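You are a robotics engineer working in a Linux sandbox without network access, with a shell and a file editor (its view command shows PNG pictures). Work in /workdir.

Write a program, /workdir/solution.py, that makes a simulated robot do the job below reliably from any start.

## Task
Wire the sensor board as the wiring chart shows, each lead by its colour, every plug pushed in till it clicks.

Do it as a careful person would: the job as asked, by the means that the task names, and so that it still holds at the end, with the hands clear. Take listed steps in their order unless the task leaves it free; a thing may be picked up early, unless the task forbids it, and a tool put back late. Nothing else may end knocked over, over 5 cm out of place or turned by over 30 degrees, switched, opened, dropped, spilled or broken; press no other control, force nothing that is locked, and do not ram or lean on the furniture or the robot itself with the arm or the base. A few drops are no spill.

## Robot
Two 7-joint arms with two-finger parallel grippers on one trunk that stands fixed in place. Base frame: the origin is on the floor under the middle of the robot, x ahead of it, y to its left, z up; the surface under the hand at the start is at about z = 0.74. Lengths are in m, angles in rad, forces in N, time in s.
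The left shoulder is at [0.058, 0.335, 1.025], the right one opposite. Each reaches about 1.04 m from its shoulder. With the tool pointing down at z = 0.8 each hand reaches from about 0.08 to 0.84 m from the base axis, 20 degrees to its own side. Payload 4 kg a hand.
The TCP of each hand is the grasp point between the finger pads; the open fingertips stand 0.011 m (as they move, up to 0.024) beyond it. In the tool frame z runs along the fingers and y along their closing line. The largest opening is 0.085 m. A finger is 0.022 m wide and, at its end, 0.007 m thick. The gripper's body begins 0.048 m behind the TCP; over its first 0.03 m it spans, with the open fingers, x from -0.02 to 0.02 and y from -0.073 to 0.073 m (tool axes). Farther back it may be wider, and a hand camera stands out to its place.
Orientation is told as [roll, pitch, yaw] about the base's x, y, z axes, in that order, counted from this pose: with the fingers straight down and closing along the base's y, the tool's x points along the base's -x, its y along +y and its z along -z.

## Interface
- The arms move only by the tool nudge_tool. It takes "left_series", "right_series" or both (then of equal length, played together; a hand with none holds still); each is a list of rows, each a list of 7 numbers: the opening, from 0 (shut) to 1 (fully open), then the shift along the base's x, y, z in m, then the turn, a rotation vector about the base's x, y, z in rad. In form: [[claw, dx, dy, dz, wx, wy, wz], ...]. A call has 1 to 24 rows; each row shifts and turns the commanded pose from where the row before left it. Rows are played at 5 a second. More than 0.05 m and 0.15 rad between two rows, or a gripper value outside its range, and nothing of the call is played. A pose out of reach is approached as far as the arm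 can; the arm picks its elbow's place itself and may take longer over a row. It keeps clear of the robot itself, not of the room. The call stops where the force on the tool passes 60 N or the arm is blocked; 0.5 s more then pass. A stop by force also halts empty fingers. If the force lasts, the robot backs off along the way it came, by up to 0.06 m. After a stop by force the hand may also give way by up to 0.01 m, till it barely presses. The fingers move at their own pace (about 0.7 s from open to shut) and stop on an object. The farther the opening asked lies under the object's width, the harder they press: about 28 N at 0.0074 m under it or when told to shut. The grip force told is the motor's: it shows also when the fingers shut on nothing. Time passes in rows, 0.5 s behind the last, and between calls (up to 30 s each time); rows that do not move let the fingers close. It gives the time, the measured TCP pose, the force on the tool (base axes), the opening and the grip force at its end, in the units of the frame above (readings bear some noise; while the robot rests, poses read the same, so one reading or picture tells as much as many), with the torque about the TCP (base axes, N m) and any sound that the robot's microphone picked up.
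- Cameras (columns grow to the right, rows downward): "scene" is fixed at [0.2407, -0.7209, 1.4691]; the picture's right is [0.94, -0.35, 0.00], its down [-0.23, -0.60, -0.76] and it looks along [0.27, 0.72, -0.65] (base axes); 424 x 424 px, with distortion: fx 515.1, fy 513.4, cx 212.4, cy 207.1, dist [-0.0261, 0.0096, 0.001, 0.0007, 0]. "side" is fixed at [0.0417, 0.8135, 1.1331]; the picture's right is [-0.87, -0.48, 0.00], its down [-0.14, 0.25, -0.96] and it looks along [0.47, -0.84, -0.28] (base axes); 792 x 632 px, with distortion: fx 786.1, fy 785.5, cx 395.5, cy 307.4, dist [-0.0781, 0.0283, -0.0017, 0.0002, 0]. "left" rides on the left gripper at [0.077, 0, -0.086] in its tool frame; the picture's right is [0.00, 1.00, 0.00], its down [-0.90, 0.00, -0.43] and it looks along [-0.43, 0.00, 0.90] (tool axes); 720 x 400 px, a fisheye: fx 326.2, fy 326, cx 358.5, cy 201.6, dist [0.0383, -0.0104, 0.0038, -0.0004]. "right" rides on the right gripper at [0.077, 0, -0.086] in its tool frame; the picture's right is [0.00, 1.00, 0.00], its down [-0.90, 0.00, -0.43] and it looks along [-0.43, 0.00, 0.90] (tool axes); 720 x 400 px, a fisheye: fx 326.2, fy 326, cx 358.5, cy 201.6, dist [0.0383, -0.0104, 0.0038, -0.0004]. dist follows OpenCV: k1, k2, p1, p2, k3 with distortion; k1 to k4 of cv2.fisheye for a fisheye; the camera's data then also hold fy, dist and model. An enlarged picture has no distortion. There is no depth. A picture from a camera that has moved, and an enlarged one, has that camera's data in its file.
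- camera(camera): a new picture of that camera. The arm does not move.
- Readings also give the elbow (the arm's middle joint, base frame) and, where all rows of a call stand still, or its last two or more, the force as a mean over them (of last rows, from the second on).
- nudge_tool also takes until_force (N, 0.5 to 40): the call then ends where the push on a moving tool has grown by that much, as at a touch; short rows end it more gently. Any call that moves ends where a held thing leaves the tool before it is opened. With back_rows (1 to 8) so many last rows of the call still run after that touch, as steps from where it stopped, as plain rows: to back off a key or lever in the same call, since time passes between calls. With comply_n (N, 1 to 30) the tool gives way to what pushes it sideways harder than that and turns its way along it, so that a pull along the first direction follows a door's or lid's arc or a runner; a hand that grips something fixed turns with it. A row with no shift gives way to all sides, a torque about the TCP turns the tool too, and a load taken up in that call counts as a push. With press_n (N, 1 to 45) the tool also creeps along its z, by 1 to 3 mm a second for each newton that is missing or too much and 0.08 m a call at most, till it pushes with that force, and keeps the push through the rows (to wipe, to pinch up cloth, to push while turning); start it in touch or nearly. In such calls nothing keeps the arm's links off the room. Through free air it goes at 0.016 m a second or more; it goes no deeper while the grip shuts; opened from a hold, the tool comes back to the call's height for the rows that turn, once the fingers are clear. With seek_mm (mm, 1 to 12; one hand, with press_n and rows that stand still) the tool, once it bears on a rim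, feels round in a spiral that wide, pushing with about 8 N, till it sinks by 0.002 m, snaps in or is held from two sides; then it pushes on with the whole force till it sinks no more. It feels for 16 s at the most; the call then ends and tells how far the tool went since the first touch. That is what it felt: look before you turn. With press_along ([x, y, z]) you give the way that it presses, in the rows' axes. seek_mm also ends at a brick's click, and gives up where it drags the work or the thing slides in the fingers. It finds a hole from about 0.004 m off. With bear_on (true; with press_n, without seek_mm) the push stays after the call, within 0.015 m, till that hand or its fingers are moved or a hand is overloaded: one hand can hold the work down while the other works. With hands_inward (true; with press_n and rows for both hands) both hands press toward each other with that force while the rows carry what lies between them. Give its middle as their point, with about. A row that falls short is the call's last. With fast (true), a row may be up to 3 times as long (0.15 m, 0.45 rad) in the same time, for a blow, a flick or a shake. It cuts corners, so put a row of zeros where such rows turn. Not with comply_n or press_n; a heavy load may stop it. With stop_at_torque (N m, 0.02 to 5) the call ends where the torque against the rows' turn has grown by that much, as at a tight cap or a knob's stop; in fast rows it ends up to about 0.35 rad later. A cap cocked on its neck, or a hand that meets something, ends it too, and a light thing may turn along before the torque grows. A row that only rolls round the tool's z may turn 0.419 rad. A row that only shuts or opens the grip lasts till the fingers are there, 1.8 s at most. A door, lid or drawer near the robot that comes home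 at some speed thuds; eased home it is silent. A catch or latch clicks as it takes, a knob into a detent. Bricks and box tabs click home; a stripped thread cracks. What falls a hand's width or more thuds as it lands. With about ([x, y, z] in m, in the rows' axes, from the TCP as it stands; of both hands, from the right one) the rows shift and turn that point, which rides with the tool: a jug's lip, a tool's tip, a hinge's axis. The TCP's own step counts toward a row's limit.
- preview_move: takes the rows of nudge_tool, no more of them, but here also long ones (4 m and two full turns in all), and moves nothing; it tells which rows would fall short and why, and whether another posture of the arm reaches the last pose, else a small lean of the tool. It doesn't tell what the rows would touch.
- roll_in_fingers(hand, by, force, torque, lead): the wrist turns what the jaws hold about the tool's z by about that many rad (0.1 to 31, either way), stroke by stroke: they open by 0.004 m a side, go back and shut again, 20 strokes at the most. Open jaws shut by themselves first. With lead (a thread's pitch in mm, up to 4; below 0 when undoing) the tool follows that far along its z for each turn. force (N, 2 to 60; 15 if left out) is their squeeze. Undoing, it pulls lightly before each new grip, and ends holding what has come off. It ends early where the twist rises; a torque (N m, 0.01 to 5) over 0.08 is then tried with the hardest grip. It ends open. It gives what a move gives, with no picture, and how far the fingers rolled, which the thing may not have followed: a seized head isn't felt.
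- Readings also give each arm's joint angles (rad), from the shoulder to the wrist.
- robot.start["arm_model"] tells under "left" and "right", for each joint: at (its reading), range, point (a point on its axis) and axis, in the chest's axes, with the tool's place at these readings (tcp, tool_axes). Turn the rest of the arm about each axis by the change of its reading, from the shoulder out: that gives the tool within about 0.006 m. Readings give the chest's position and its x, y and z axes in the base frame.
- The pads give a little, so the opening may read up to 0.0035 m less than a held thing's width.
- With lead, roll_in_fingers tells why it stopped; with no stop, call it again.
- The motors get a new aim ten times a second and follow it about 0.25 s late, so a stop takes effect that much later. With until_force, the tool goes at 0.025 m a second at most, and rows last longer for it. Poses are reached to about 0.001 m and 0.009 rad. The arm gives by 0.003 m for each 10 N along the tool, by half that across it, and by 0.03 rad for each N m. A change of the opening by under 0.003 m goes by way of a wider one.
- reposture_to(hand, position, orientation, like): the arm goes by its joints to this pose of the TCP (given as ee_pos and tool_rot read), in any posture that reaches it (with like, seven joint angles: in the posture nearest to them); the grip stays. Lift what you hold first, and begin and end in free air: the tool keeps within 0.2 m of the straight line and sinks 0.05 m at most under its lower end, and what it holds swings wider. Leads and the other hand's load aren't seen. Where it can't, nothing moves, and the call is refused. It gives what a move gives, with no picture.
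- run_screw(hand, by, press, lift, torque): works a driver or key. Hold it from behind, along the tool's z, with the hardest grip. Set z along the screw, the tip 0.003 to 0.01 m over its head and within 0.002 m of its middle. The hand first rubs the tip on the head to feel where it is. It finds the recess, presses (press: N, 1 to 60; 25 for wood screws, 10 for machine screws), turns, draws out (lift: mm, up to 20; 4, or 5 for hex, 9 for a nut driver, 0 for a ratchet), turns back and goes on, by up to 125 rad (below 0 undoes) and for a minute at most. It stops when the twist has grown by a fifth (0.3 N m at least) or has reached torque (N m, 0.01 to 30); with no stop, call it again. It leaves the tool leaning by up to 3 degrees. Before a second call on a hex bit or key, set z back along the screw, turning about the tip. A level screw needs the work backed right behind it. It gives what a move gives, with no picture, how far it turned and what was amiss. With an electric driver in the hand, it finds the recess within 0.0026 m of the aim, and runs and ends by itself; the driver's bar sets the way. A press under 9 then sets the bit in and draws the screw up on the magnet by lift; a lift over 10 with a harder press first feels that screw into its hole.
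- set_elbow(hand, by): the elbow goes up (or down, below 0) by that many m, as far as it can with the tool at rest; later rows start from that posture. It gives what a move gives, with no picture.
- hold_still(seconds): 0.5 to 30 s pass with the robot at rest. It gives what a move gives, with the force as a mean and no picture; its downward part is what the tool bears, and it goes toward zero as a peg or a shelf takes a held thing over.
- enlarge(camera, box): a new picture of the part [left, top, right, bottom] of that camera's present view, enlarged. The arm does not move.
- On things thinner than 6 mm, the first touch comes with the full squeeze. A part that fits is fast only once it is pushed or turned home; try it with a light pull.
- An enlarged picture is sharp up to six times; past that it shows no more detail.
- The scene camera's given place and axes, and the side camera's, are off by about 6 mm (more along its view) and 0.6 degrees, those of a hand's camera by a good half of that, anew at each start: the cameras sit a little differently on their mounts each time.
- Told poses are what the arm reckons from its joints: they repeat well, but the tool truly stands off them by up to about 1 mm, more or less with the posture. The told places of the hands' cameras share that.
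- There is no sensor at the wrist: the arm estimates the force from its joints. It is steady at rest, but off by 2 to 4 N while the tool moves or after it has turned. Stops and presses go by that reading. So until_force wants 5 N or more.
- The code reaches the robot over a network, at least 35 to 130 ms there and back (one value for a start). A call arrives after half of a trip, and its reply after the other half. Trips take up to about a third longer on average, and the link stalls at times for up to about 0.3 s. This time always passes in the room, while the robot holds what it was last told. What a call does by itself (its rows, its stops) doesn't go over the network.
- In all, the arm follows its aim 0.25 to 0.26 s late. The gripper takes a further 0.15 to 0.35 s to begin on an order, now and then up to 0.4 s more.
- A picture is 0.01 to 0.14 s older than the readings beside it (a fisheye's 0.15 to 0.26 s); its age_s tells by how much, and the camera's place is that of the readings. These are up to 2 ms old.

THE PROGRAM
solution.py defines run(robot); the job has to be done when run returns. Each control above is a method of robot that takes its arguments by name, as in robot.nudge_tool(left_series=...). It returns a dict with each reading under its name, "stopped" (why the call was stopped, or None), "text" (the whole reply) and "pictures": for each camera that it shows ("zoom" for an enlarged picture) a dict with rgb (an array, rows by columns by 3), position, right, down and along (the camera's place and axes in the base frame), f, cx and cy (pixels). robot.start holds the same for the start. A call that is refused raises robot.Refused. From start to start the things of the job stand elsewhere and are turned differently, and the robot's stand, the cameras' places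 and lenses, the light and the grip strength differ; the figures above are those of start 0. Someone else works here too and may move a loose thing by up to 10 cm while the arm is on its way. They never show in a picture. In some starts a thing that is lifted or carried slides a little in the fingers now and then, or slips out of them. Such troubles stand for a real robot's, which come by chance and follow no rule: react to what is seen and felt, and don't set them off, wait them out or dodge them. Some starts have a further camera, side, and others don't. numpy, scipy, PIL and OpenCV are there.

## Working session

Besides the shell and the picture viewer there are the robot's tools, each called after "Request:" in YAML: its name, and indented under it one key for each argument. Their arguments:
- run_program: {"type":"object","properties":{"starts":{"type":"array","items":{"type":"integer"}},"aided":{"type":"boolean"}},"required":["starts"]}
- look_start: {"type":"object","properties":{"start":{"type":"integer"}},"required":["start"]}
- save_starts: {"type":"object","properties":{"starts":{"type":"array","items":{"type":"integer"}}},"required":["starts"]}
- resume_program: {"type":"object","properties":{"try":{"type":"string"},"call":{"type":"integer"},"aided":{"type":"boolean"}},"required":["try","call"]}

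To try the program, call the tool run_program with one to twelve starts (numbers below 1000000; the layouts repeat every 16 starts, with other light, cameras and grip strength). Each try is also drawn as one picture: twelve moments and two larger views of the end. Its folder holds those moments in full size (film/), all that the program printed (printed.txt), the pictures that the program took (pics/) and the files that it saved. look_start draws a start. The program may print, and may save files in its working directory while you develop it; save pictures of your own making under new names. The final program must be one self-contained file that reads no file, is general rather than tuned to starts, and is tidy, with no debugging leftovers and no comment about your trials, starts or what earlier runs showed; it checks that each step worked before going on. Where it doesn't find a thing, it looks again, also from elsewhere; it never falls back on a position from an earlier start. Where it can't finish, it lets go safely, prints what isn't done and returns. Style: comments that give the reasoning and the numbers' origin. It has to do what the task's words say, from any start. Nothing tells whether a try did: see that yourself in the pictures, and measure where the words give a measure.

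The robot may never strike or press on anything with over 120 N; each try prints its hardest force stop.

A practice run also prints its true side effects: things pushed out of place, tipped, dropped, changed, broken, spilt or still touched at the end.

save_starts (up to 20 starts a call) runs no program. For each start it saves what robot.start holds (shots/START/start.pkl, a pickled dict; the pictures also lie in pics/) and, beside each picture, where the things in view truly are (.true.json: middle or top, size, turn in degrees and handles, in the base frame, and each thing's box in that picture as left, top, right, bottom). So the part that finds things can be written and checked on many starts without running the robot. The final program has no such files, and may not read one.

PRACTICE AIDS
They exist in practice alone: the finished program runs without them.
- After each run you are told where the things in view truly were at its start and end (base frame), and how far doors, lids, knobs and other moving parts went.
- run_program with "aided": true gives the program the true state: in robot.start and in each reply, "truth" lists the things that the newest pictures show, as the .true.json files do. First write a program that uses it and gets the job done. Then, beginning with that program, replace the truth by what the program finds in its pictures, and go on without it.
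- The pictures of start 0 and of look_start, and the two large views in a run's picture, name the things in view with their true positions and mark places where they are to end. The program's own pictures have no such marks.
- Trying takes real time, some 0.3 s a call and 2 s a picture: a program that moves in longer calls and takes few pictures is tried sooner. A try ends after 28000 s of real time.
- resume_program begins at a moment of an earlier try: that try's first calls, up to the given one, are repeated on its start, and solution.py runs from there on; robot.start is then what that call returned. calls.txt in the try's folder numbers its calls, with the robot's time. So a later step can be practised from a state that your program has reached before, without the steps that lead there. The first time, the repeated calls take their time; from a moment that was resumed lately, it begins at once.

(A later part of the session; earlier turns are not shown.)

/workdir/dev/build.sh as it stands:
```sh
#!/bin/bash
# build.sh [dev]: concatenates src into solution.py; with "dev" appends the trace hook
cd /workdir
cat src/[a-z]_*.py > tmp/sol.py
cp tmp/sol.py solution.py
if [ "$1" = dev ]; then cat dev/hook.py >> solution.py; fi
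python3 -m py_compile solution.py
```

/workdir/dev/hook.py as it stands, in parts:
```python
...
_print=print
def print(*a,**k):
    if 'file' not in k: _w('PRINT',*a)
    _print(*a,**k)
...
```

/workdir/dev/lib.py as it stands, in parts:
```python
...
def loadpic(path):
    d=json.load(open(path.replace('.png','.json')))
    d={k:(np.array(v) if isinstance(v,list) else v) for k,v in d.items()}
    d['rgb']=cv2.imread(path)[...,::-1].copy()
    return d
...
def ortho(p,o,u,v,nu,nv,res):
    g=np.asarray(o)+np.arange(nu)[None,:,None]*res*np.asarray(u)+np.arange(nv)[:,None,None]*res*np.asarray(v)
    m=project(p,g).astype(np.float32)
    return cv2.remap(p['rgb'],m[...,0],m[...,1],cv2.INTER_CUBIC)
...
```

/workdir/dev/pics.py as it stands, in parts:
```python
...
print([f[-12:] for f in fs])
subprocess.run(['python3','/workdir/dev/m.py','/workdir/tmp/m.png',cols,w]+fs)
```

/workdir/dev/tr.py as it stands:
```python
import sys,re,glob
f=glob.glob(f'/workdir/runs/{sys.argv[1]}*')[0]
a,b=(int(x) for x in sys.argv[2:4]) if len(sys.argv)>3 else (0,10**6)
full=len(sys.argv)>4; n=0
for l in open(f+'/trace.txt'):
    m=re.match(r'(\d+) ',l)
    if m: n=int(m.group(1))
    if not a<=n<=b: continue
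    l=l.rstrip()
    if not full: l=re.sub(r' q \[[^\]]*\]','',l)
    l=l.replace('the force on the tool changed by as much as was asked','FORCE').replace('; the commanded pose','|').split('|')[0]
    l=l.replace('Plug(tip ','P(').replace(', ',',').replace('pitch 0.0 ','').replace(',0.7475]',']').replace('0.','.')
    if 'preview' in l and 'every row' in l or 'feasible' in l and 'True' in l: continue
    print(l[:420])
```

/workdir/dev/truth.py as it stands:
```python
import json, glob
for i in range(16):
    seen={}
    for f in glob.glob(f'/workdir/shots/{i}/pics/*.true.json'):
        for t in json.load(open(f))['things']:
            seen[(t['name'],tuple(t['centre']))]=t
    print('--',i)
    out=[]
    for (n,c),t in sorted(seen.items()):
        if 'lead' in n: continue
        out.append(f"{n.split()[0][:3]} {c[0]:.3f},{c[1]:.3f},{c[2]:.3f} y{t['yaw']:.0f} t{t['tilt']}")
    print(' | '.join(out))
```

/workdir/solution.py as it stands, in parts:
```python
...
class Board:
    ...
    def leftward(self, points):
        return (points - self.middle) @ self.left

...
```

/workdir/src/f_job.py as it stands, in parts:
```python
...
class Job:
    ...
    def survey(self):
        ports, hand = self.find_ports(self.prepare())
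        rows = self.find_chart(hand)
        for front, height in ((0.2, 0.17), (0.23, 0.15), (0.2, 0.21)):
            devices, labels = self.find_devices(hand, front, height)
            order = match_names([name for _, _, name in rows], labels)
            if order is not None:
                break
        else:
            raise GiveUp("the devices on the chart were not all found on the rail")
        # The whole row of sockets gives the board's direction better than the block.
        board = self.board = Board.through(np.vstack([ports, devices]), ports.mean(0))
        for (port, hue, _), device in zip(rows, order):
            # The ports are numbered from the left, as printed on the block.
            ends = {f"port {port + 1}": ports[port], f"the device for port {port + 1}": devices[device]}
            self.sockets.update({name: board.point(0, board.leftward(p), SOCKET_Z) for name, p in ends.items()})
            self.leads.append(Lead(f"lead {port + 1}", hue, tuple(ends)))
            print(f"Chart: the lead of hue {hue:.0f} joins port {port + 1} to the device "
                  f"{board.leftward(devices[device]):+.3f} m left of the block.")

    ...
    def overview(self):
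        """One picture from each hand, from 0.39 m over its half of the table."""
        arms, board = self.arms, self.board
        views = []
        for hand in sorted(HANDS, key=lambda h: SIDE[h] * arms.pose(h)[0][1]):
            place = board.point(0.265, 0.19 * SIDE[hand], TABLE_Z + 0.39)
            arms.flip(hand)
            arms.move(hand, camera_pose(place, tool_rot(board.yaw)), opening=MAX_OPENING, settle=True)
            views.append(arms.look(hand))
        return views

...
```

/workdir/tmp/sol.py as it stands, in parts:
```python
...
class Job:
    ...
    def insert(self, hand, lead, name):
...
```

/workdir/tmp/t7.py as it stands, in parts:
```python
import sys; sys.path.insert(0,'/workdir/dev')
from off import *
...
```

```bash
cd /workdir && python3 dev/truth.py | cut -c1-700; cat > tmp/lay.py <<'EOF'
import sys; sys.path.insert(0,'/workdir/dev')
from lib import *
ims=[]
for i in range(16):
    p=loadpic(f'/workdir/shots/{i}/pics/000_scene.png')
    im=ortho(p,[0.80,0.62,0.745],[0,-1,0],[-1,0,0],496,240,0.0025)[...,::-1].copy()
    cv2.putText(im,str(i),(4,16),0,0.6,(0,255,255),2)
    ims.append(im)
cv2.imwrite('/workdir/tmp/m.png',np.vstack([np.hstack(ims[k:k+3]+[np.zeros_like(ims[0])]*(3-len(ims[k:k+3]))) for k in range(0,16,3)]))
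EOF
python3 tmp/lay.py
```

```text
-- 0
blu 0.414,0.064,0.747 y12 t90 | blu 0.447,0.095,0.747 y4 t90 | gre 0.275,0.084,0.747 y177 t90 | gre 0.317,0.082,0.747 y177 t90 | ora 0.382,-0.083,0.747 y-159 t90 | ora 0.421,-0.067,0.747 y-159 t90 | pur 0.269,-0.014,0.747 y-169 t90 | pur 0.310,-0.005,0.747 y-169 t90 | wir 0.805,-0.035,0.903 y-92 t0 | yel 0.363,0.180,0.748 y-178 t90 | yel 0.412,0.175,0.748 y-160 t89
-- 1
blu 0.607,0.008,0.747 y-30 t90 | blu 0.643,-0.013,0.747 y-31 t90 | gre 0.416,-0.006,0.747 y-160 t90 | gre 0.455,0.008,0.747 y-160 t90 | ora 0.615,-0.192,0.747 y-29 t90 | ora 0.653,-0.216,0.747 y-17 t90 | pur 0.456,-0.300,0.748 y-144 t89 | pur 0.496,-0.286,0.748 y2 t89 | yel 0.507,-0.053,0.747 y163 t90 | yel 0.547,-0.065,0.747 y162 t90
-- 2
blu 0.582,0.109,0.747 y-12 t90 | blu 0.623,0.096,0.747 y2 t90 | gre 0.445,0.183,0.747 y-157 t90 | gre 0.484,0.200,0.747 y-157 t90 | ora 0.583,-0.035,0.747 y161 t90 | ora 0.622,-0.048,0.747 y144 t90 | pur 0.457,-0.153,0.747 y-7 t90 | pur 0.526,-0.133,0.748 y-172 t89 | yel 0.494,0.082,0.747 y-6 t90 | yel 0.534,0.085,0.747 y-180 t90
-- 3
blu 0.517,0.140,0.747 y-138 t90 | blu 0.556,0.167,0.747 y-146 t90 | gre 0.316,0.192,0.747 y151 t90 | gre 0.351,0.171,0.747 y153 t90 | ora 0.532,-0.071,0.747 y159 t90 | ora 0.571,-0.087,0.747 y150 t90 | pur 0.353,-0.147,0.747 y0 t90 | pur 0.394,-0.151,0.747 y-179 t90 | wir 0.795,-0.019,0.903 y-90 t0 | yel 0.409,0.023,0.747 y-159 t90 | yel 0.449,0.038,0.747 y-159 t90
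-- 4
blu 0.535,0.215,0.748 y15 t89 | blu 0.564,0.197,0.747 y3 t90 | gre 0.314,0.169,0.747 y168 t90 | gre 0.355,0.160,0.747 y168 t90 | ora 0.518,-0.033,0.747 y179 t90 | ora 0.560,-0.033,0.747 y178 t90 | pur 0.346,-0.080,0.747 y-167 t90 | pur 0.387,-0.071,0.747 y-168 t90 | yel 0.405,0.089,0.747 y162 t90 | yel 0.449,0.096,0.747 y165 t90
-- 5
blu 0.621,0.098,0.747 y-160 t90 | blu 0.660,0.112,0.747 y-157 t90 | gre 0.417,0.128,0.747 y162 t90 | gre 0.458,0.115,0.747 y162 t90 | ora 0.608,-0.121,0.747 y-174 t90 | ora 0.650,-0.117,0.747 y-175 t90 | pur 0.443,-0.128,0.747 y163 t90 | pur 0.483,-0.140,0.747 y162 t90 | yel 0.500,0.013,0.747 y-158 t90 | yel 0.539,0.029,0.747 y-158 t90
-- 6
blu 0.518,0.133,0.747 y-21 t90 | blu 0.557,0.119,0.747 y-20 t90 | gre 0.302,0.154,0.747 y-152 t90 | gre 0.339,0.175,0.747 y-151 t90 | ora 0.513,-0.065,0.747 y-168 t90 | ora 0.554,-0.055,0.747 y-168 t90 | pur 0.351,-0.073,0.747 y-160 t90 | pur 0.391,-0.058,0.747 y-161 t90 | wir 0.835,0.045,0.903 y-87 t0 | yel 0.417,0.029,0.747 y-164 t90 | yel 0.458,0.041,0.747 y-164 t90
-- 7
blu 0.501,0.114,0.747 y-3 t90 | blu 0.543,0.111,0.747 y-2 t90 | gre 0.310,0.235,0.747 y-170 t90 | gre 0.347,0.276,0.748 y-179 t90 | ora 0.501,-0.110,0.748 y157 t90 | ora 0.527,-0.126,0.748 y-43 t89 | pur 0.361,0.021,0.747 y-160 t90 | pur 0.401,0.034,0.747 y-158 t90 | wir 0.830,0.040,0.903 y-98 t0 | yel 0.403,0.125,0.747 y-164 t90 | yel 0.444,0.134,0.747 y-164 t90
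-- 8
blu 0.641,0.073,0.747 y-161 t90 | blu 0.673,0.089,0.747 y-146 t90 | gre 0.401,0.154,0.748 y128 t91 | gre 0.439,0.125,0.747 y154 t90 | ora 0.622,-0.163,0.747 y-148 t90 | ora 0.657,-0.141,0.747 y-149 t90 | pur 0.430,-0.157,0.747 y-22 t90 | pur 0.469,-0.173,0.747 y-22 t90 | yel 0.518,0.062,0.747 y-21 t90 | yel 0.564,0.048,0.747 y-12 t90
-- 9
blu 0.506,0.086,0.747 y-18 t90 | blu 0.545,0.073,0.747 y-18 t90 | gre 0.321,0.114,0.747 y-178 t90 | gre 0.363,0.116,0.747 y-178 t90 | ora 0.502,-0.182,0.747 y157 t90 | ora 0.541,-0.198,0.747 y156 t90 | pur 0.370,0.003,0.747 y166 t90 | pur 0.411,-0.007,0.747 y165 t90 | yel 0.414,0.083,0.747 y156 t90 | yel 0.452,0.066,0.747 y156 t90
-- 10
blu 0.529,0.091,0.747 y-6 t90 | blu 0.567,0.088,0.747 y2 t90 | gre 0.386,0.198,0.747 y-163 t90 | gre 0.427,0.210,0.747 y-163 t90 | ora 0.535,-0.016,0.747 y-15 t90 | ora 0.573,-0.030,0.747 y-21 t90 | pur 0.366,-0.060,0.747 y-149 t90 | pur 0.403,-0.040,0.747 y-151 t90 | wir 0.871,-0.013,0.903 y-88 t0 | yel 0.442,0.116,0.747 y172 t90 | yel 0.478,0.113,0.747 y171 t90
-- 11
blu 0.519,0.068,0.747 y-34 t90 | blu 0.554,0.045,0.747 y-33 t90 | gre 0.312,0.095,0.747 y-30 t90 | gre 0.348,0.074,0.747 y159 t90 | ora 0.496,-0.089,0.747 y-16 t90 | ora 0.535,-0.101,0.747 y-22 t90 | pur 0.339,-0.172,0.747 y-171 t90 | pur 0.380,-0.167,0.747 y-175 t90 | yel 0.434,0.102,0.748 y-135 t89 | yel 0.469,0.109,0.747 y10 t90
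-- 12
blu 0.408,-0.011,0.747 y29 t90 | blu 0.445,0.009,0.747 y-161 t90 | gre 0.273,0.136,0.747 y3 t90 | gre 0.312,0.152,0.747 y9 t90 | ora 0.476,-0.163,0.747 y-141 t90 | ora 0.509,-0.137,0.747 y-143 t90 | pur 0.317,-0.097,0.747 y163 t90 | pur 0.357,-0.109,0.747 y163 t90 | wir 0.783,-0.092,0.903 y-87 t0 | yel 0.378,0.133,0.747 y180 t90 | yel 0.420,0.140,0.750 y-55 t99
-- 13
blu 0.563,-0.024,0.747 y-14 t90 | blu 0.604,-0.035,0.747 y-14 t90 | gre 0.356,0.056,0.747 y156 t90 | gre 0.395,0.039,0.747 y156 t90 | ora 0.486,-0.154,0.747 y-177 t90 | ora 0.528,-0.152,0.747 y-178 t90 | pur 0.407,-0.243,0.747 y-178 t90 | pur 0.449,-0.242,0.747 y-179 t90 | wir 0.848,-0.179,0.903 y-91 t0 | yel 0.452,-0.021,0.747 y155 t90 | yel 0.491,-0.039,0.747 y155 t90
-- 14
blu 0.538,0.050,0.747 y-15 t90 | blu 0.579,0.039,0.747 y-14 t90 | gre 0.319,0.072,0.747 y176 t90 | gre 0.361,0.069,0.748 y-166 t89 | ora 0.541,-0.214,0.747 y-175 t90 | ora 0.583,-0.211,0.747 y-176 t90 | pur 0.374,-0.150,0.747 y-34 t90 | pur 0.409,-0.173,0.747 y-34 t90 | yel 0.390,-0.055,0.747 y8 t90 | yel 0.432,-0.051,0.748 y8 t90
-- 15
blu 0.578,0.040,0.747 y-30 t90 | blu 0.613,0.020,0.747 y-30 t90 | gre 0.345,0.014,0.747 y-179 t90 | gre 0.387,0.015,0.747 y-179 t90 | ora 0.585,-0.120,0.747 y-178 t90 | ora 0.627,-0.119,0.747 y-179 t90 | pur 0.373,-0.175,0.747 y-177 t90 | pur 0.415,-0.172,0.747 y-177 t90 | yel 0.460,-0.040,0.747 y169 t90 | yel 0.502,-0.048,0.747 y169 t90
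```

View /workdir/tmp/m.png

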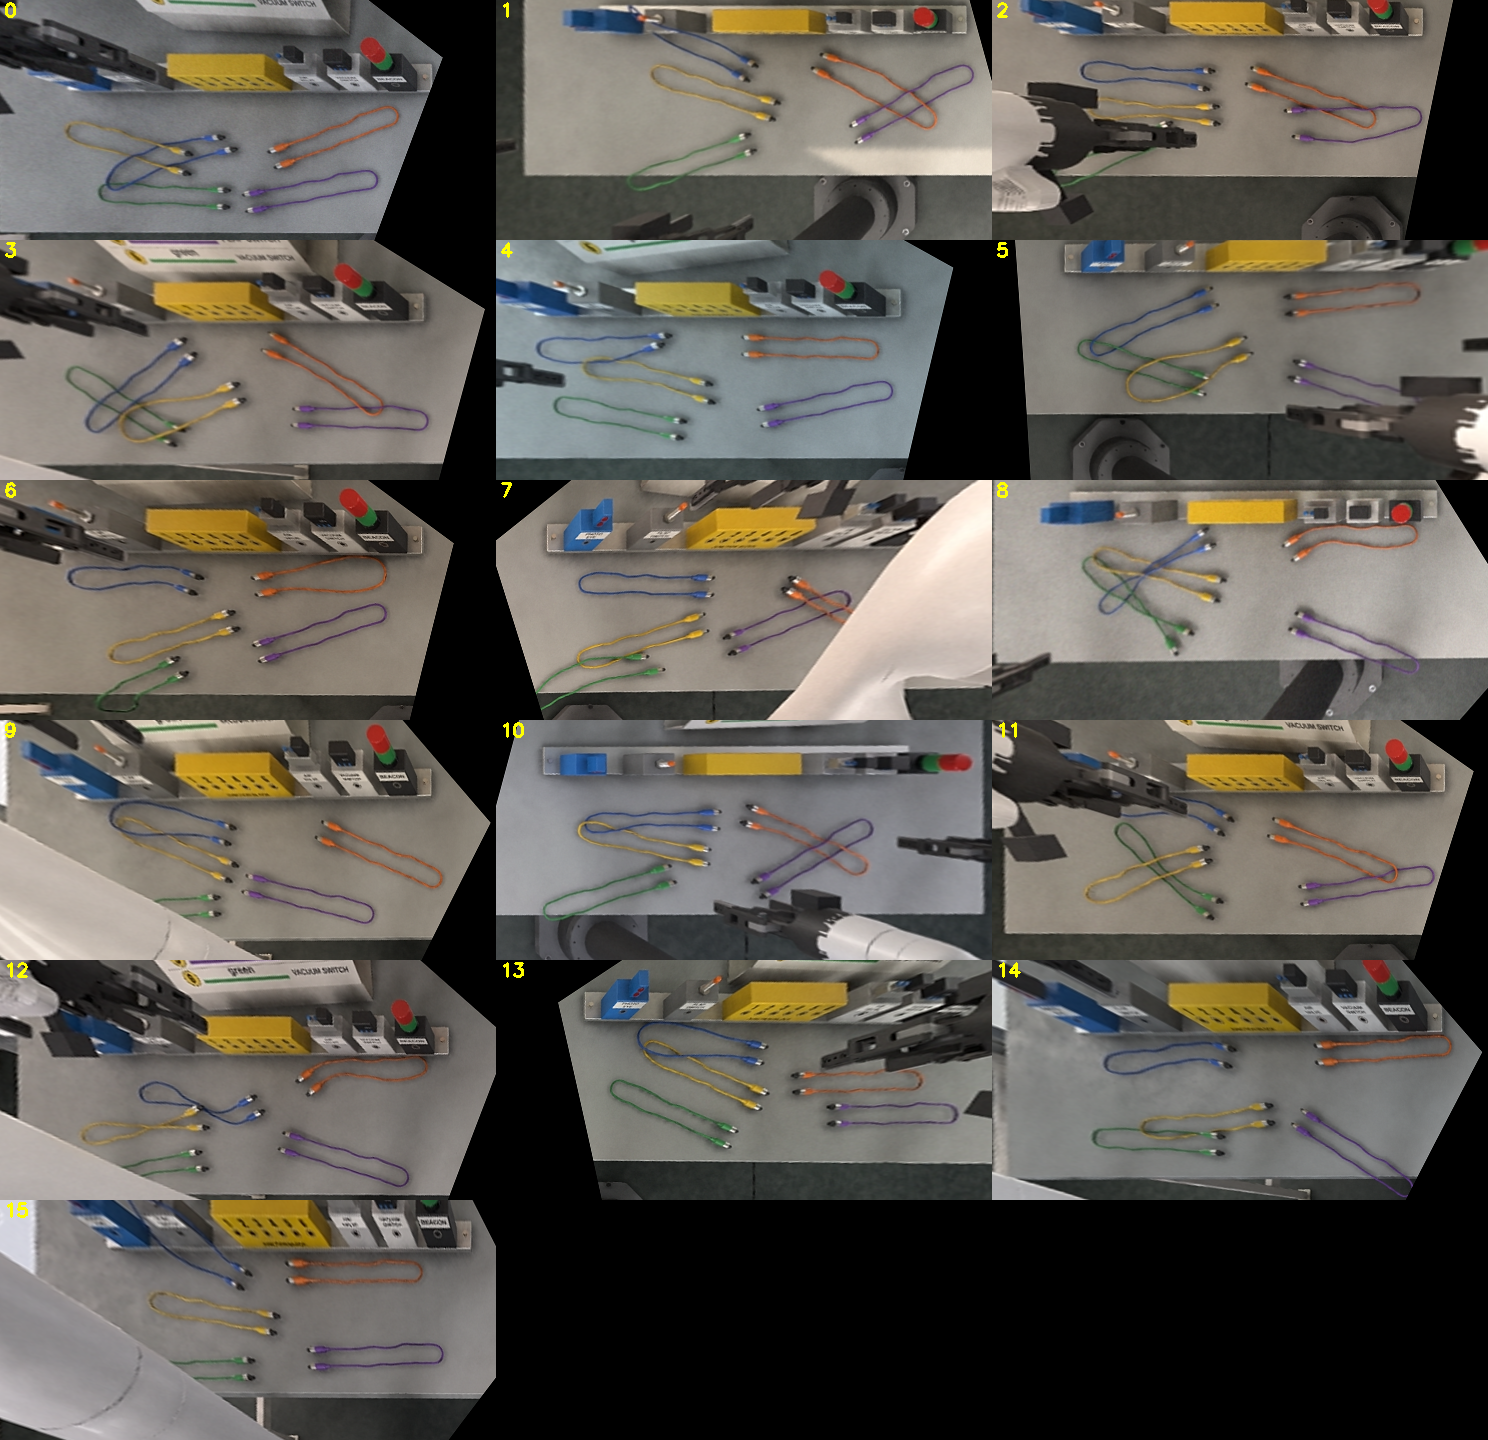

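```bash
cd /workdir && python3 dev/tr.py 008 20 70 | cut -c1-230; cat runs/008_start0/printed.txt | head -30
```

```text
20 nudge r t58 [.3199,-.5592,1.1001] [.0,.0,.0] F [.3,.6,-.9] op .0853
22 nudge l t62 [.4446,.1086,.8223] [-.0,-.19,-1.46] F [6.3,-1.5,-.5] op .0267
23 enlarge l
   > fit_plug  = P([.4482,.0693,.7485] yaw -86 pitch 1.1 sc 1.00)
24 nudge l t64 [.446,.1069,.7923] [-.0,-.19,-1.51] F [5.9,-.7,.7] op .0267
25 nudge l t65 [.4462,.1067,.7672] [.0,-.19,-1.51] F [-.8,-.7,-1.1] op .0267
26 nudge l t67 [.4463,.1068,.7674] [.0,-.19,-1.51] F [-.5,-1.2,-.6] op .0149
27 nudge l t72 [.4632,.0847,.8252] [.0,-.17,-.01] F [-6.1,.2,-.9] op .0149
28 enlarge l
   > fit_plug  = P([.5029,.0842,.8064] yaw -1 pitch .4 sc .78)
   > measure_held [left,lead 1] = P([-.036,-.0002,.0251] yaw -180 pitch 9.1 sc .78)
   > sockets [(.9,.9,.94)]
29 nudge l t74 [.5176,.0846,.8094] [.0,-.16,.01] F [-6.6,1.3,-.1] op .0149
30 nudge l t76 [.5343,.0854,.8087] [.0,-.14,.0] F [.6,-.8,-3.2] op .0149 heard: snap stopped in row 9 (left hand): FORCE
31 nudge l t78 [.5338,.0852,.8104] [-.0,-.16,.01] F [-.1,-.7,-1.7] op .0257
32 nudge l t79 [.506,.0856,.9299] [-.0,-.16,.01] F [.0,-.7,-.6] op .0257
PRINT lead 1: clicked into port 1.
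33 nudge l t81 [.3732,.188,1.0434] [.0,.0,-.01] F [.0,-.8,-.9] op .0849
34 camera l
35 nudge r t84 [.3729,-.1911,1.0442] [.0,-.0,.0] F [.4,-1.3,-.8] op .0853
36 camera r
   > loose_plugs [] = {lead 1: [P([.4266,.0254] yaw -66 sc .99)],lead 3: [P([.4006,.1365] yaw -96 sc .96),P([.3549,.152] yaw -108 sc .95)],lead 4: [P([.4088,-.0425] yaw 114 sc .98),P([.3701,-.0578] yaw 114 sc .97)],lead 5: [P([.26
37 nudge l t90 [.3198,.5599,1.1003] [.0,.0,.0] F [-.1,-.3,-2.9] op .0849
39 nudge r t93 [.4105,.0598,.8223] [.0,-.19,-1.16] F [-.4,-1.5,-2.6] op .0273
40 enlarge r
   > fit_plug  = P([.4271,.0248,.7485] yaw -69 pitch 1.1 sc 1.00)
41 nudge r t95 [.4142,.0602,.7919] [-.0,-.19,-1.19] F [.4,-.3,-1.9] op .0273
42 nudge r t96 [.4128,.0595,.7675] [-.0,-.19,-1.19] F [.1,-.3,-.8] op .0273
43 nudge r t98 [.4129,.0596,.7678] [-.0,-.19,-1.2] F [.5,.0,-1.6] op .0149
44 nudge r t102 [.4628,-.1918,.8248] [-.0,-.17,-.0] F [-.9,.4,1.9] op .0152
45 enlarge r
   > fit_plug  = P([.5001,-.1915,.8045] yaw -0 pitch -3.7 sc .79)
   > measure_held [right,lead 1] = P([-.0333,.0004,.0264] yaw 180 pitch 13.5 sc .79)
   > sockets [(.4,-.1,.92)]
46 nudge r t105 [.5172,-.1894,.8074] [.0,-.24,-.0] F [-1.6,-1.3,3.1] op .0149
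47 nudge r t107 [.532,-.1902,.8083] [.0,-.22,-.0] F [-1.7,.4,-2.9] op .0149 heard: snap stopped in row 8 (right hand): FORCE
48 nudge r t109 [.5322,-.1901,.808] [.01,-.24,-.0] F [.9,1.6,-2.4] op .0248
49 nudge r t111 [.5004,-.1905,.9263] [.01,-.24,-.0] F [.5,.3,-2.3] op .0248
PRINT lead 1: clicked into the device for port 1.
50 nudge r t112 [.3731,-.1908,1.0438] [-.0,.0,.0] F [1.6,2.7,-2.1] op .0853
51 camera r
52 nudge l t116 [.3725,.1889,1.0445] [.0,.0,.0] F [.0,-.2,-.7] op .0849
53 camera l
   > loose_plugs [] = {lead 1: [],lead 3: [P([.3312,-.1114] yaw -72 sc .99),P([.3796,-.1084] yaw -66 sc .92)],lead 4: [P([.4119,-.0473] yaw 114 sc 1.00),P([.3724,-.0608] yaw 114 sc .99)],lead 5: [P([.275,-.0081] yaw 114 sc .99),P(
54 nudge l t121 [.3201,.5608,1.1002] [-.01,.0,-.0] F [-.2,.0,-1.2] op .0853
56 nudge r t126 [.4275,-.0815,.8209] [.0,-.19,1.99] F [-.6,.9,2.1] op .0276
57 enlarge r
   > fit_plug  = P([.4135,-.0427,.7492] yaw 112 pitch .3 sc 1.00)
58 nudge r t127 [.4278,-.0785,.7943] [-.0,-.2,1.95] F [.2,2.2,2.6] op .0276
59 nudge r t129 [.427,-.0774,.7685] [-.0,-.2,1.95] F [1.0,-.6,.8] op .0276
60 nudge r t130 [.427,-.0776,.7684] [-.0,-.2,1.95] F [.7,-.4,1.1] op .0149
61 nudge r t136 [.4623,-.3802,.825] [-.0,-.18,-.0] F [1.1,-.6,-4.1] op .0149
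62 nudge r t137 [.4623,-.3802,.8251] [-.0,-.18,-.0] F [1.1,-1.0,-4.3] op .0149
63 enlarge r
   > fit_plug  = P([.4963,-.3798,.8045] yaw 0 pitch -8.1 sc .79)
   > measure_held [right,lead 4] = P([-.0296,.0006,.0265] yaw 179 pitch 18.7 sc .79)
   > sockets [(.5,-.1,.82)]
64 nudge r t139 [.5191,-.3808,.805] [.0,-.32,-.01] F [-.2,-1.6,-3.9] op .0149
65 nudge r t141 [.5274,-.38,.8031] [.0,-.3,-.01] F [1.0,.1,-4.4] op .0149 stopped in row 7 (right hand): FORCE
66 nudge r t143 [.4636,-.3807,.8233] [.0,-.35,-.01] F [1.0,1.4,-.4] op .0143
67 enlarge r
   > fit_plug  = P([.501,-.3804,.8094] yaw 0 pitch 5.2 sc .82)
   > measure_held [right,lead 4] = P([-.0304,.0007,.0258] yaw 179 pitch 14.8 sc .82)
   > sockets []
68 nudge r t145 [.5194,-.3798,.8071] [.0,-.26,-.02] F [-.2,-.1,.2] op .0143
69 nudge r t148 [.5326,-.38,.8076] [.0,-.25,-.01] F [-.5,.4,-.1] op .0143 heard: snap stopped in row 8 (right hand): FORCE
70 nudge r t149 [.5331,-.3812,.8075] [-.0,-.26,-.02] F [-.1,1.6,.2] op .0257
Chart: the lead of hue 225 joins port 1 to the device -0.189 m left of the block.
Chart: the lead of hue 45 joins port 3 to the device +0.376 m left of the block.
Chart: the lead of hue 19 joins port 4 to the device -0.379 m left of the block.
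Chart: the lead of hue 268 joins port 5 to the device +0.221 m left of the block.
Chart: the lead of hue 133 joins port 6 to the device -0.284 m left of the block.
lead 1: clicked into port 1.
lead 1: clicked into the device for port 1.
lead 4: clicked into the device for port 4.
Setback: the right hand was stopped: stopped in row 11 (right hand): the held thing left the tool; the commanded pose is now the measured one.
lead 4: clicked into port 4.
lead 3: clicked into the device for port 3.
Setback: the left hand was stopped: stopped in row 12 (left hand): the held thing left the tool; the commanded pose is now the measured one.
lead 3: clicked into port 3.
Setback: the fingers met something beside the plug of lead 6.
Setback: the fingers met something beside the plug of lead 6.
Setback: the plug of lead 5 is not in the fingers.
lead 5: clicked into port 5.
lead 5: clicked into the device for port 5.
Setback: the fingers met something beside the plug of lead 6.
Setback: the fingers met something beside the plug of lead 6.
lead 6: clicked into port 6.
Not done: the device for port 6
real s 832
```

```bash
cd /workdir && cp src/f_job.py tmp/f_job_v1.py && sed -i 's/board.point(0.265, 0.19 \* SIDE\[hand\], TABLE_Z + 0.39)/board.point(0.32, 0.16 * SIDE[hand], TABLE_Z + 0.41)/' src/f_job.py && dev/build.sh && cat >> solution.py <<'EOF'

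def run(robot):
    import time
    t0=time.time()
    job = Job(robot)
    job.survey()
    job.overview()
    import pickle
    pickle.dump(dict(middle=job.board.middle,yaw=job.board.yaw,leads=[tuple(l) for l in job.leads],sockets=job.sockets),open('job.pkl','wb'))
    _print('wall',round(t0)%10000,round(time.time())%10000)
EOF
python3 - <<'EOF'
s=open('/workdir/solution.py').read()
s=s.replace('''            print(f"Chart: the lead of hue {hue:.0f} joins port {port + 1} to the device "
                  f"{board.leftward(devices[device]):+.3f} m left of the block.")''','')
open('/workdir/solution.py','w').write(s+open('/workdir/dev/hook.py').read())
EOF
python3 -m py_compile solution.py; grep -n snap runs/008_start0/calls.txt | head -3; sed -n 38,44p runs/008_start0/calls.txt | cut -c1-150
```

```text
38 90.0 s preview_move
39 93.4 s nudge_tool
40 93.6 s enlarge
41 94.8 s nudge_tool
42 96.5 s nudge_tool
43 97.9 s nudge_tool
44 102.3 s nudge_tool
```

Request:
run_program:
  starts: [1,2,3,4,5,6,8,9]

```text
start 1: the program ran to its end; ended at 74 s after 31 calls; force stops 0; side effects: none; picture: runs/010_start1/film.png
truly, at the start (base frame, m): yellow lead middle [0.577, 0.103, 0.743]; yellow plug middle [0.507, -0.053, 0.747], turned 163.0 degrees; yellow plug middle [0.547, -0.065, 0.747], turned 162.0 degrees; purple lead middle [0.558, -0.441, 0.745]; purple plug middle [0.456, -0.3, 0.748], turned -144.0 degrees; purple plug middle [0.496, -0.286, 0.748], turned 2.0 degrees; blue lead middle [0.701, 0.127, 0.781]; blue plug middle [0.607, 0.008, 0.747], turned -30.0 degrees; blue plug middle [0.643, -0.013, 0.747], turned -31.0 degrees; green lead middle [0.38, 0.162, 0.741]; green plug middle [0.416, -0.006, 0.747], turned -160.0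 degrees; green plug middle [0.455, 0.008, 0.747], turned -160.0 degrees; orange lead middle [0.559, -0.355, 0.744]; orange plug middle [0.615, -0.192, 0.747], turned -29.0 degrees; orange plug middle [0.653, -0.216, 0.747], turned -17.0 degrees
truly, at the end (base frame, m): yellow lead middle [0.577, 0.103, 0.743]; yellow plug middle [0.507, -0.053, 0.747], turned 163.0 degrees; yellow plug middle [0.547, -0.065, 0.747], turned 162.0 degrees; purple lead middle [0.558, -0.441, 0.745]; purple plug middle [0.456, -0.3, 0.748], turned -144.0 degrees; purple plug middle [0.496, -0.286, 0.748], turned 2.0 degrees; blue lead middle [0.701, 0.127, 0.781]; blue plug middle [0.607, 0.008, 0.747], turned -30.0 degrees; blue plug middle [0.643, -0.013, 0.747], turned -31.0 degrees; green lead middle [0.38, 0.162, 0.741]; green plug middle [0.416, -0.006, 0.747], turned -160.0 degrees; green plug middle [0.455, 0.008, 0.747], turned -160.0 degrees; orange lead middle [0.559, -0.355, 0.744]; orange plug middle [0.615, -0.192, 0.747], turned -29.0 degrees; orange plug middle [0.653, -0.216, 0.747], turned -17.0 degrees
wall 6965 7015
real s 50

start 2: the program ran to its end; ended at 52 s after 19 calls; force stops 0; side effects: none; picture: runs/010_start2/film.png
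truly, at the start (base frame, m): yellow lead middle [0.524, 0.252, 0.743]; yellow plug middle [0.494, 0.082, 0.747], turned -6.0 degrees; yellow plug middle [0.534, 0.085, 0.747], turned -180.0 degrees; purple lead middle [0.498, -0.311, 0.744]; purple plug middle [0.457, -0.153, 0.747], turned -7.0 degrees; purple plug middle [0.526, -0.133, 0.748], turned -172.0 degrees; blue lead middle [0.616, 0.271, 0.743]; blue plug middle [0.582, 0.109, 0.747], turned -12.0 degrees; blue plug middle [0.623, 0.096, 0.747], turned 2.0 degrees; green lead middle [0.4, 0.348, 0.743]; green plug middle [0.445, 0.183, 0.747], turned -157.0 degrees; green plug middle [0.484, 0.2, 0.747], turned -157.0 degrees; orange lead middle [0.546, -0.201, 0.743]; orange plug middle [0.583, -0.035, 0.747], turned 161.0 degrees; orange plug middle [0.622, -0.048, 0.747], turned 144.0 degrees
truly, at the end (base frame, m): yellow lead middle [0.524, 0.252, 0.743]; yellow plug middle [0.494, 0.082, 0.747], turned -6.0 degrees; yellow plug middle [0.534, 0.085, 0.747], turned -180.0 degrees; purple lead middle [0.498, -0.311, 0.744]; purple plug middle [0.457, -0.153, 0.747], turned -7.0 degrees; purple plug middle [0.526, -0.133, 0.748], turned -172.0 degrees; blue lead middle [0.616, 0.271, 0.743]; blue plug middle [0.582, 0.109, 0.747], turned -12.0 degrees; blue plug middle [0.623, 0.096, 0.747], turned 2.0 degrees; green lead middle [0.4, 0.348, 0.743]; green plug middle [0.445, 0.183, 0.747], turned -157.0 degrees; green plug middle [0.484, 0.2, 0.747], turned -157.0 degrees; orange lead middle [0.546, -0.201, 0.743]; orange plug middle [0.583, -0.035, 0.747], turned 161.0 degrees; orange plug middle [0.622, -0.048, 0.747], turned 144.0 degrees
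wall 6965 7001
real s 37

start 3: the program ran to its end; ended at 66 s after 22 calls; force stops 0; side effects: none; picture: runs/010_start3/film.png
truly, at the start (base frame, m): yellow lead middle [0.376, 0.188, 0.747]; yellow plug middle [0.409, 0.023, 0.747], turned -159.0 degrees; yellow plug middle [0.449, 0.038, 0.747], turned -159.0 degrees; purple lead middle [0.371, -0.318, 0.744]; purple plug middle [0.353, -0.147, 0.747], turned 0.0 degrees; purple plug middle [0.394, -0.151, 0.747], turned -179.0 degrees; blue lead middle [0.432, 0.287, 0.745]; blue plug middle [0.517, 0.14, 0.747], turned -138.0 degrees; blue plug middle [0.556, 0.167, 0.747], turned -146.0 degrees; green lead middle [0.42, 0.327, 0.743]; green plug middle [0.316, 0.192, 0.747], turned 151.0 degrees; green plug middle [0.351, 0.171, 0.747], turned 153.0 degrees; orange lead middle [0.467, -0.225, 0.744]; orange plug middle [0.532, -0.071, 0.747], turned 159.0 degrees; orange plug middle [0.571, -0.087, 0.747], turned 150.0 degrees; wiring chart middle [0.795, -0.019, 0.903], turned -90.0 degrees
truly, at the end (base frame, m): yellow lead middle [0.376, 0.188, 0.747]; yellow plug middle [0.409, 0.023, 0.747], turned -159.0 degrees; yellow plug middle [0.449, 0.038, 0.747], turned -159.0 degrees; purple lead middle [0.371, -0.318, 0.744]; purple plug middle [0.353, -0.147, 0.747], turned 0.0 degrees; purple plug middle [0.394, -0.151, 0.747], turned -179.0 degrees; blue lead middle [0.432, 0.287, 0.745]; blue plug middle [0.517, 0.14, 0.747], turned -138.0 degrees; blue plug middle [0.556, 0.167, 0.747], turned -146.0 degrees; green lead middle [0.42, 0.327, 0.743]; green plug middle [0.316, 0.192, 0.747], turned 151.0 degrees; green plug middle [0.351, 0.171, 0.747], turned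 153.0 degrees; orange lead middle [0.467, -0.225, 0.744]; orange plug middle [0.532, -0.071, 0.747], turned 159.0 degrees; orange plug middle [0.571, -0.087, 0.747], turned 150.0 degrees; wiring chart middle [0.795, -0.019, 0.903], turned -90.0 degrees
Traceback (most recent call last):
  File "solution.py", line 1142, in run
    try: _run(_Spy(robot))
         ~~~~^^^^^^^^^^^^^
  File "solution.py", line 1086, in run
    job.survey()
    ~~~~~~~~~~^^
  File "solution.py", line 860, in survey
    rows = self.find_chart(hand)
  File "solution.py", line 840, in find_chart
    raise GiveUp("the wiring chart could not be read")
<run_path>.GiveUp: the wiring chart could not be read

real s 41

start 4: the program ran to its end; ended at 71 s after 31 calls; force stops 0; side effects: none; picture: runs/010_start4/film.png
truly, at the start (base frame, m): yellow lead middle [0.467, 0.256, 0.743]; yellow plug middle [0.405, 0.089, 0.747], turned 162.0 degrees; yellow plug middle [0.449, 0.096, 0.747], turned 165.0 degrees; purple lead middle [0.405, -0.24, 0.743]; purple plug middle [0.346, -0.08, 0.747], turned -167.0 degrees; purple plug middle [0.387, -0.071, 0.747], turned -168.0 degrees; blue lead middle [0.533, 0.373, 0.744]; blue plug middle [0.535, 0.215, 0.748], turned 15.0 degrees; blue plug middle [0.564, 0.197, 0.747], turned 3.0 degrees; green lead middle [0.368, 0.33, 0.743]; green plug middle [0.314, 0.169, 0.747], turned 168.0 degrees; green plug middle [0.355, 0.16, 0.747], turned 168.0 degrees; orange lead middle [0.536, -0.202, 0.743]; orange plug middle [0.518, -0.033, 0.747], turned 179.0 degrees; orange plug middle [0.56, -0.033, 0.747], turned 178.0 degrees
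truly, at the end (base frame, m): yellow lead middle [0.467, 0.256, 0.743]; yellow plug middle [0.405, 0.089, 0.747], turned 162.0 degrees; yellow plug middle [0.449, 0.096, 0.747], turned 165.0 degrees; purple lead middle [0.405, -0.24, 0.743]; purple plug middle [0.346, -0.08, 0.747], turned -167.0 degrees; purple plug middle [0.387, -0.071, 0.747], turned -168.0 degrees; blue lead middle [0.533, 0.373, 0.744]; blue plug middle [0.535, 0.215, 0.748], turned 15.0 degrees; blue plug middle [0.564, 0.197, 0.747], turned 3.0 degrees; green lead middle [0.368, 0.33, 0.743]; green plug middle [0.314, 0.169, 0.747], turned 168.0 degrees; green plug middle [0.355, 0.16, 0.747], turned 168.0 degrees; orange lead middle [0.536, -0.202, 0.743]; orange plug middle [0.518, -0.033, 0.747], turned 179.0 degrees; orange plug middle [0.56, -0.033, 0.747], turned 178.0 degrees
wall 6965 7014
real s 49

start 5: the program ran to its end; ended at 54 s after 19 calls; force stops 0; side effects: none; picture: runs/010_start5/film.png
truly, at the start (base frame, m): yellow lead middle [0.459, 0.175, 0.747]; yellow plug middle [0.5, 0.013, 0.747], turned -158.0 degrees; yellow plug middle [0.539, 0.029, 0.747], turned -158.0 degrees; purple lead middle [0.414, -0.296, 0.743]; purple plug middle [0.443, -0.128, 0.747], turned 163.0 degrees; purple plug middle [0.483, -0.14, 0.747], turned 162.0 degrees; blue lead middle [0.576, 0.261, 0.744]; blue plug middle [0.621, 0.098, 0.747], turned -160.0 degrees; blue plug middle [0.66, 0.112, 0.747], turned -157.0 degrees; green lead middle [0.489, 0.283, 0.744]; green plug middle [0.417, 0.128, 0.747], turned 162.0 degrees; green plug middle [0.458, 0.115, 0.747], turned 162.0 degrees; orange lead middle [0.647, -0.288, 0.743]; orange plug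 middle [0.608, -0.121, 0.747], turned -174.0 degrees; orange plug middle [0.65, -0.117, 0.747], turned -175.0 degrees
truly, at the end (base frame, m): yellow lead middle [0.459, 0.175, 0.747]; yellow plug middle [0.5, 0.013, 0.747], turned -158.0 degrees; yellow plug middle [0.539, 0.029, 0.747], turned -158.0 degrees; purple lead middle [0.414, -0.296, 0.743]; purple plug middle [0.443, -0.128, 0.747], turned 163.0 degrees; purple plug middle [0.483, -0.14, 0.747], turned 162.0 degrees; blue lead middle [0.576, 0.261, 0.744]; blue plug middle [0.621, 0.098, 0.747], turned -160.0 degrees; blue plug middle [0.66, 0.112, 0.747], turned -157.0 degrees; green lead middle [0.489, 0.283, 0.744]; green plug middle [0.417, 0.128, 0.747], turned 162.0 degrees; green plug middle [0.458, 0.115, 0.747], turned 162.0 degrees; orange lead middle [0.647, -0.288, 0.743]; orange plug middle [0.608, -0.121, 0.747], turned -174.0 degrees; orange plug middle [0.65, -0.117, 0.747], turned -175.0 degrees
wall 6995 7027
real s 32

start 6: the program ran to its end; ended at 53 s after 19 calls; force stops 0; side effects: none; picture: runs/010_start6/film.png
truly, at the start (base frame, m): yellow lead middle [0.389, 0.198, 0.743]; yellow plug middle [0.417, 0.029, 0.747], turned -164.0 degrees; yellow plug middle [0.458, 0.041, 0.747], turned -164.0 degrees; purple lead middle [0.429, -0.225, 0.743]; purple plug middle [0.351, -0.073, 0.747], turned -160.0 degrees; purple plug middle [0.391, -0.058, 0.747], turned -161.0 degrees; blue lead middle [0.552, 0.292, 0.743]; blue plug middle [0.518, 0.133, 0.747], turned -21.0 degrees; blue plug middle [0.557, 0.119, 0.747], turned -20.0 degrees; green lead middle [0.256, 0.315, 0.721]; green plug middle [0.302, 0.154, 0.747], turned -152.0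 degrees; green plug middle [0.339, 0.175, 0.747], turned -151.0 degrees; orange lead middle [0.559, -0.226, 0.743]; orange plug middle [0.513, -0.065, 0.747], turned -168.0 degrees; orange plug middle [0.554, -0.055, 0.747], turned -168.0 degrees; wiring chart middle [0.835, 0.045, 0.903], turned -87.0 degrees
truly, at the end (base frame, m): yellow lead middle [0.389, 0.198, 0.743]; yellow plug middle [0.417, 0.029, 0.747], turned -164.0 degrees; yellow plug middle [0.458, 0.041, 0.747], turned -164.0 degrees; purple lead middle [0.429, -0.225, 0.743]; purple plug middle [0.351, -0.073, 0.747], turned -160.0 degrees; purple plug middle [0.391, -0.058, 0.747], turned -161.0 degrees; blue lead middle [0.552, 0.292, 0.743]; blue plug middle [0.518, 0.133, 0.747], turned -21.0 degrees; blue plug middle [0.557, 0.119, 0.747], turned -20.0 degrees; green lead middle [0.256, 0.315, 0.721]; green plug middle [0.302, 0.154, 0.747], turned -152.0 degrees; green plug middle [0.339, 0.175, 0.747], turned -151.0 degrees; orange lead middle [0.559, -0.226, 0.743]; orange plug middle [0.513, -0.065, 0.747], turned -168.0 degrees; orange plug middle [0.554, -0.055, 0.747], turned -168.0 degrees
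wall 6994 7025
real s 31

start 8: the program ran to its end; ended at 54 s after 19 calls; force stops 0; side effects: none; picture: runs/010_start8/film.png
truly, at the start (base frame, m): yellow lead middle [0.588, 0.217, 0.745]; yellow plug middle [0.518, 0.062, 0.747], turned -21.0 degrees; yellow plug middle [0.564, 0.048, 0.747], turned -12.0 degrees; purple lead middle [0.387, -0.323, 0.742]; purple plug middle [0.43, -0.157, 0.747], turned -22.0 degrees; purple plug middle [0.469, -0.173, 0.747], turned -22.0 degrees; blue lead middle [0.57, 0.224, 0.745]; blue plug middle [0.641, 0.073, 0.747], turned -161.0 degrees; blue plug middle [0.673, 0.089, 0.747], turned -146.0 degrees; green lead middle [0.526, 0.266, 0.747]; green plug middle [0.401, 0.154, 0.748], turned 128.0 degrees; green plug middle [0.439, 0.125, 0.747], turned 154.0 degrees; orange lead middle [0.667, -0.313, 0.743]; orange plug middle [0.622, -0.163, 0.747], turned -148.0 degrees; orange plug middle [0.657, -0.141, 0.747], turned -149.0 degrees
truly, at the end (base frame, m): yellow lead middle [0.588, 0.217, 0.745]; yellow plug middle [0.518, 0.062, 0.747], turned -21.0 degrees; yellow plug middle [0.564, 0.048, 0.747], turned -12.0 degrees; purple lead middle [0.387, -0.323, 0.742]; purple plug middle [0.43, -0.157, 0.747], turned -22.0 degrees; purple plug middle [0.469, -0.173, 0.747], turned -22.0 degrees; blue lead middle [0.57, 0.224, 0.745]; blue plug middle [0.641, 0.073, 0.747], turned -161.0 degrees; blue plug middle [0.673, 0.089, 0.747], turned -146.0 degrees; green lead middle [0.526, 0.266, 0.747]; green plug middle [0.401, 0.154, 0.748], turned 128.0 degrees; green plug middle [0.439, 0.125, 0.747], turned 154.0 degrees; orange lead middle [0.667, -0.313, 0.743]; orange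 plug middle [0.622, -0.163, 0.747], turned -148.0 degrees; orange plug middle [0.657, -0.141, 0.747], turned -149.0 degrees
wall 6993 7026
real s 32

start 9: the program ran to its end; ended at 80 s after 32 calls; force stops 0; side effects: none; picture: runs/010_start9/film.png
truly, at the start (base frame, m): yellow lead middle [0.501, 0.23, 0.743]; yellow plug middle [0.414, 0.083, 0.747], turned 156.0 degrees; yellow plug middle [0.452, 0.066, 0.747], turned 156.0 degrees; purple lead middle [0.35, -0.167, 0.743]; purple plug middle [0.37, 0.003, 0.747], turned 166.0 degrees; purple plug middle [0.411, -0.007, 0.747], turned 165.0 degrees; blue lead middle [0.56, 0.243, 0.744]; blue plug middle [0.506, 0.086, 0.747], turned -18.0 degrees; blue plug middle [0.545, 0.073, 0.747], turned -18.0 degrees; green lead middle [0.336, 0.284, 0.743]; green plug middle [0.321, 0.114, 0.747], turned -178.0 degrees; green plug middle [0.363, 0.116, 0.747], turned -178.0 degrees; orange lead middle [0.455, -0.346, 0.743]; orange plug middle [0.502, -0.182, 0.747], turned 157.0 degrees; orange plug middle [0.541, -0.198, 0.747], turned 156.0 degrees
truly, at the end (base frame, m): yellow lead middle [0.501, 0.23, 0.743]; yellow plug middle [0.414, 0.083, 0.747], turned 156.0 degrees; yellow plug middle [0.452, 0.066, 0.747], turned 156.0 degrees; purple lead middle [0.35, -0.167, 0.743]; purple plug middle [0.37, 0.003, 0.747], turned 166.0 degrees; purple plug middle [0.411, -0.007, 0.747], turned 165.0 degrees; blue lead middle [0.56, 0.243, 0.744]; blue plug middle [0.506, 0.086, 0.747], turned -18.0 degrees; blue plug middle [0.545, 0.073, 0.747], turned -18.0 degrees; green lead middle [0.336, 0.284, 0.743]; green plug middle [0.321, 0.114, 0.747], turned -178.0 degrees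; green plug middle [0.363, 0.116, 0.747], turned -178.0 degrees; orange lead middle [0.455, -0.346, 0.743]; orange plug middle [0.502, -0.182, 0.747], turned 157.0 degrees; orange plug middle [0.541, -0.198, 0.747], turned 156.0 degrees; wiring chart middle [0.807, 0.074, 0.903], turned -87.0 degrees
Traceback (most recent call last):
  File "solution.py", line 1142, in run
    try: _run(_Spy(robot))
         ~~~~^^^^^^^^^^^^^
  File "solution.py", line 1086, in run
    job.survey()
    ~~~~~~~~~~^^
  File "solution.py", line 867, in survey
    raise GiveUp("the devices on the chart were not all found on the rail")
<run_path>.GiveUp: the devices on the chart were not all found on the rail

real s 48
```

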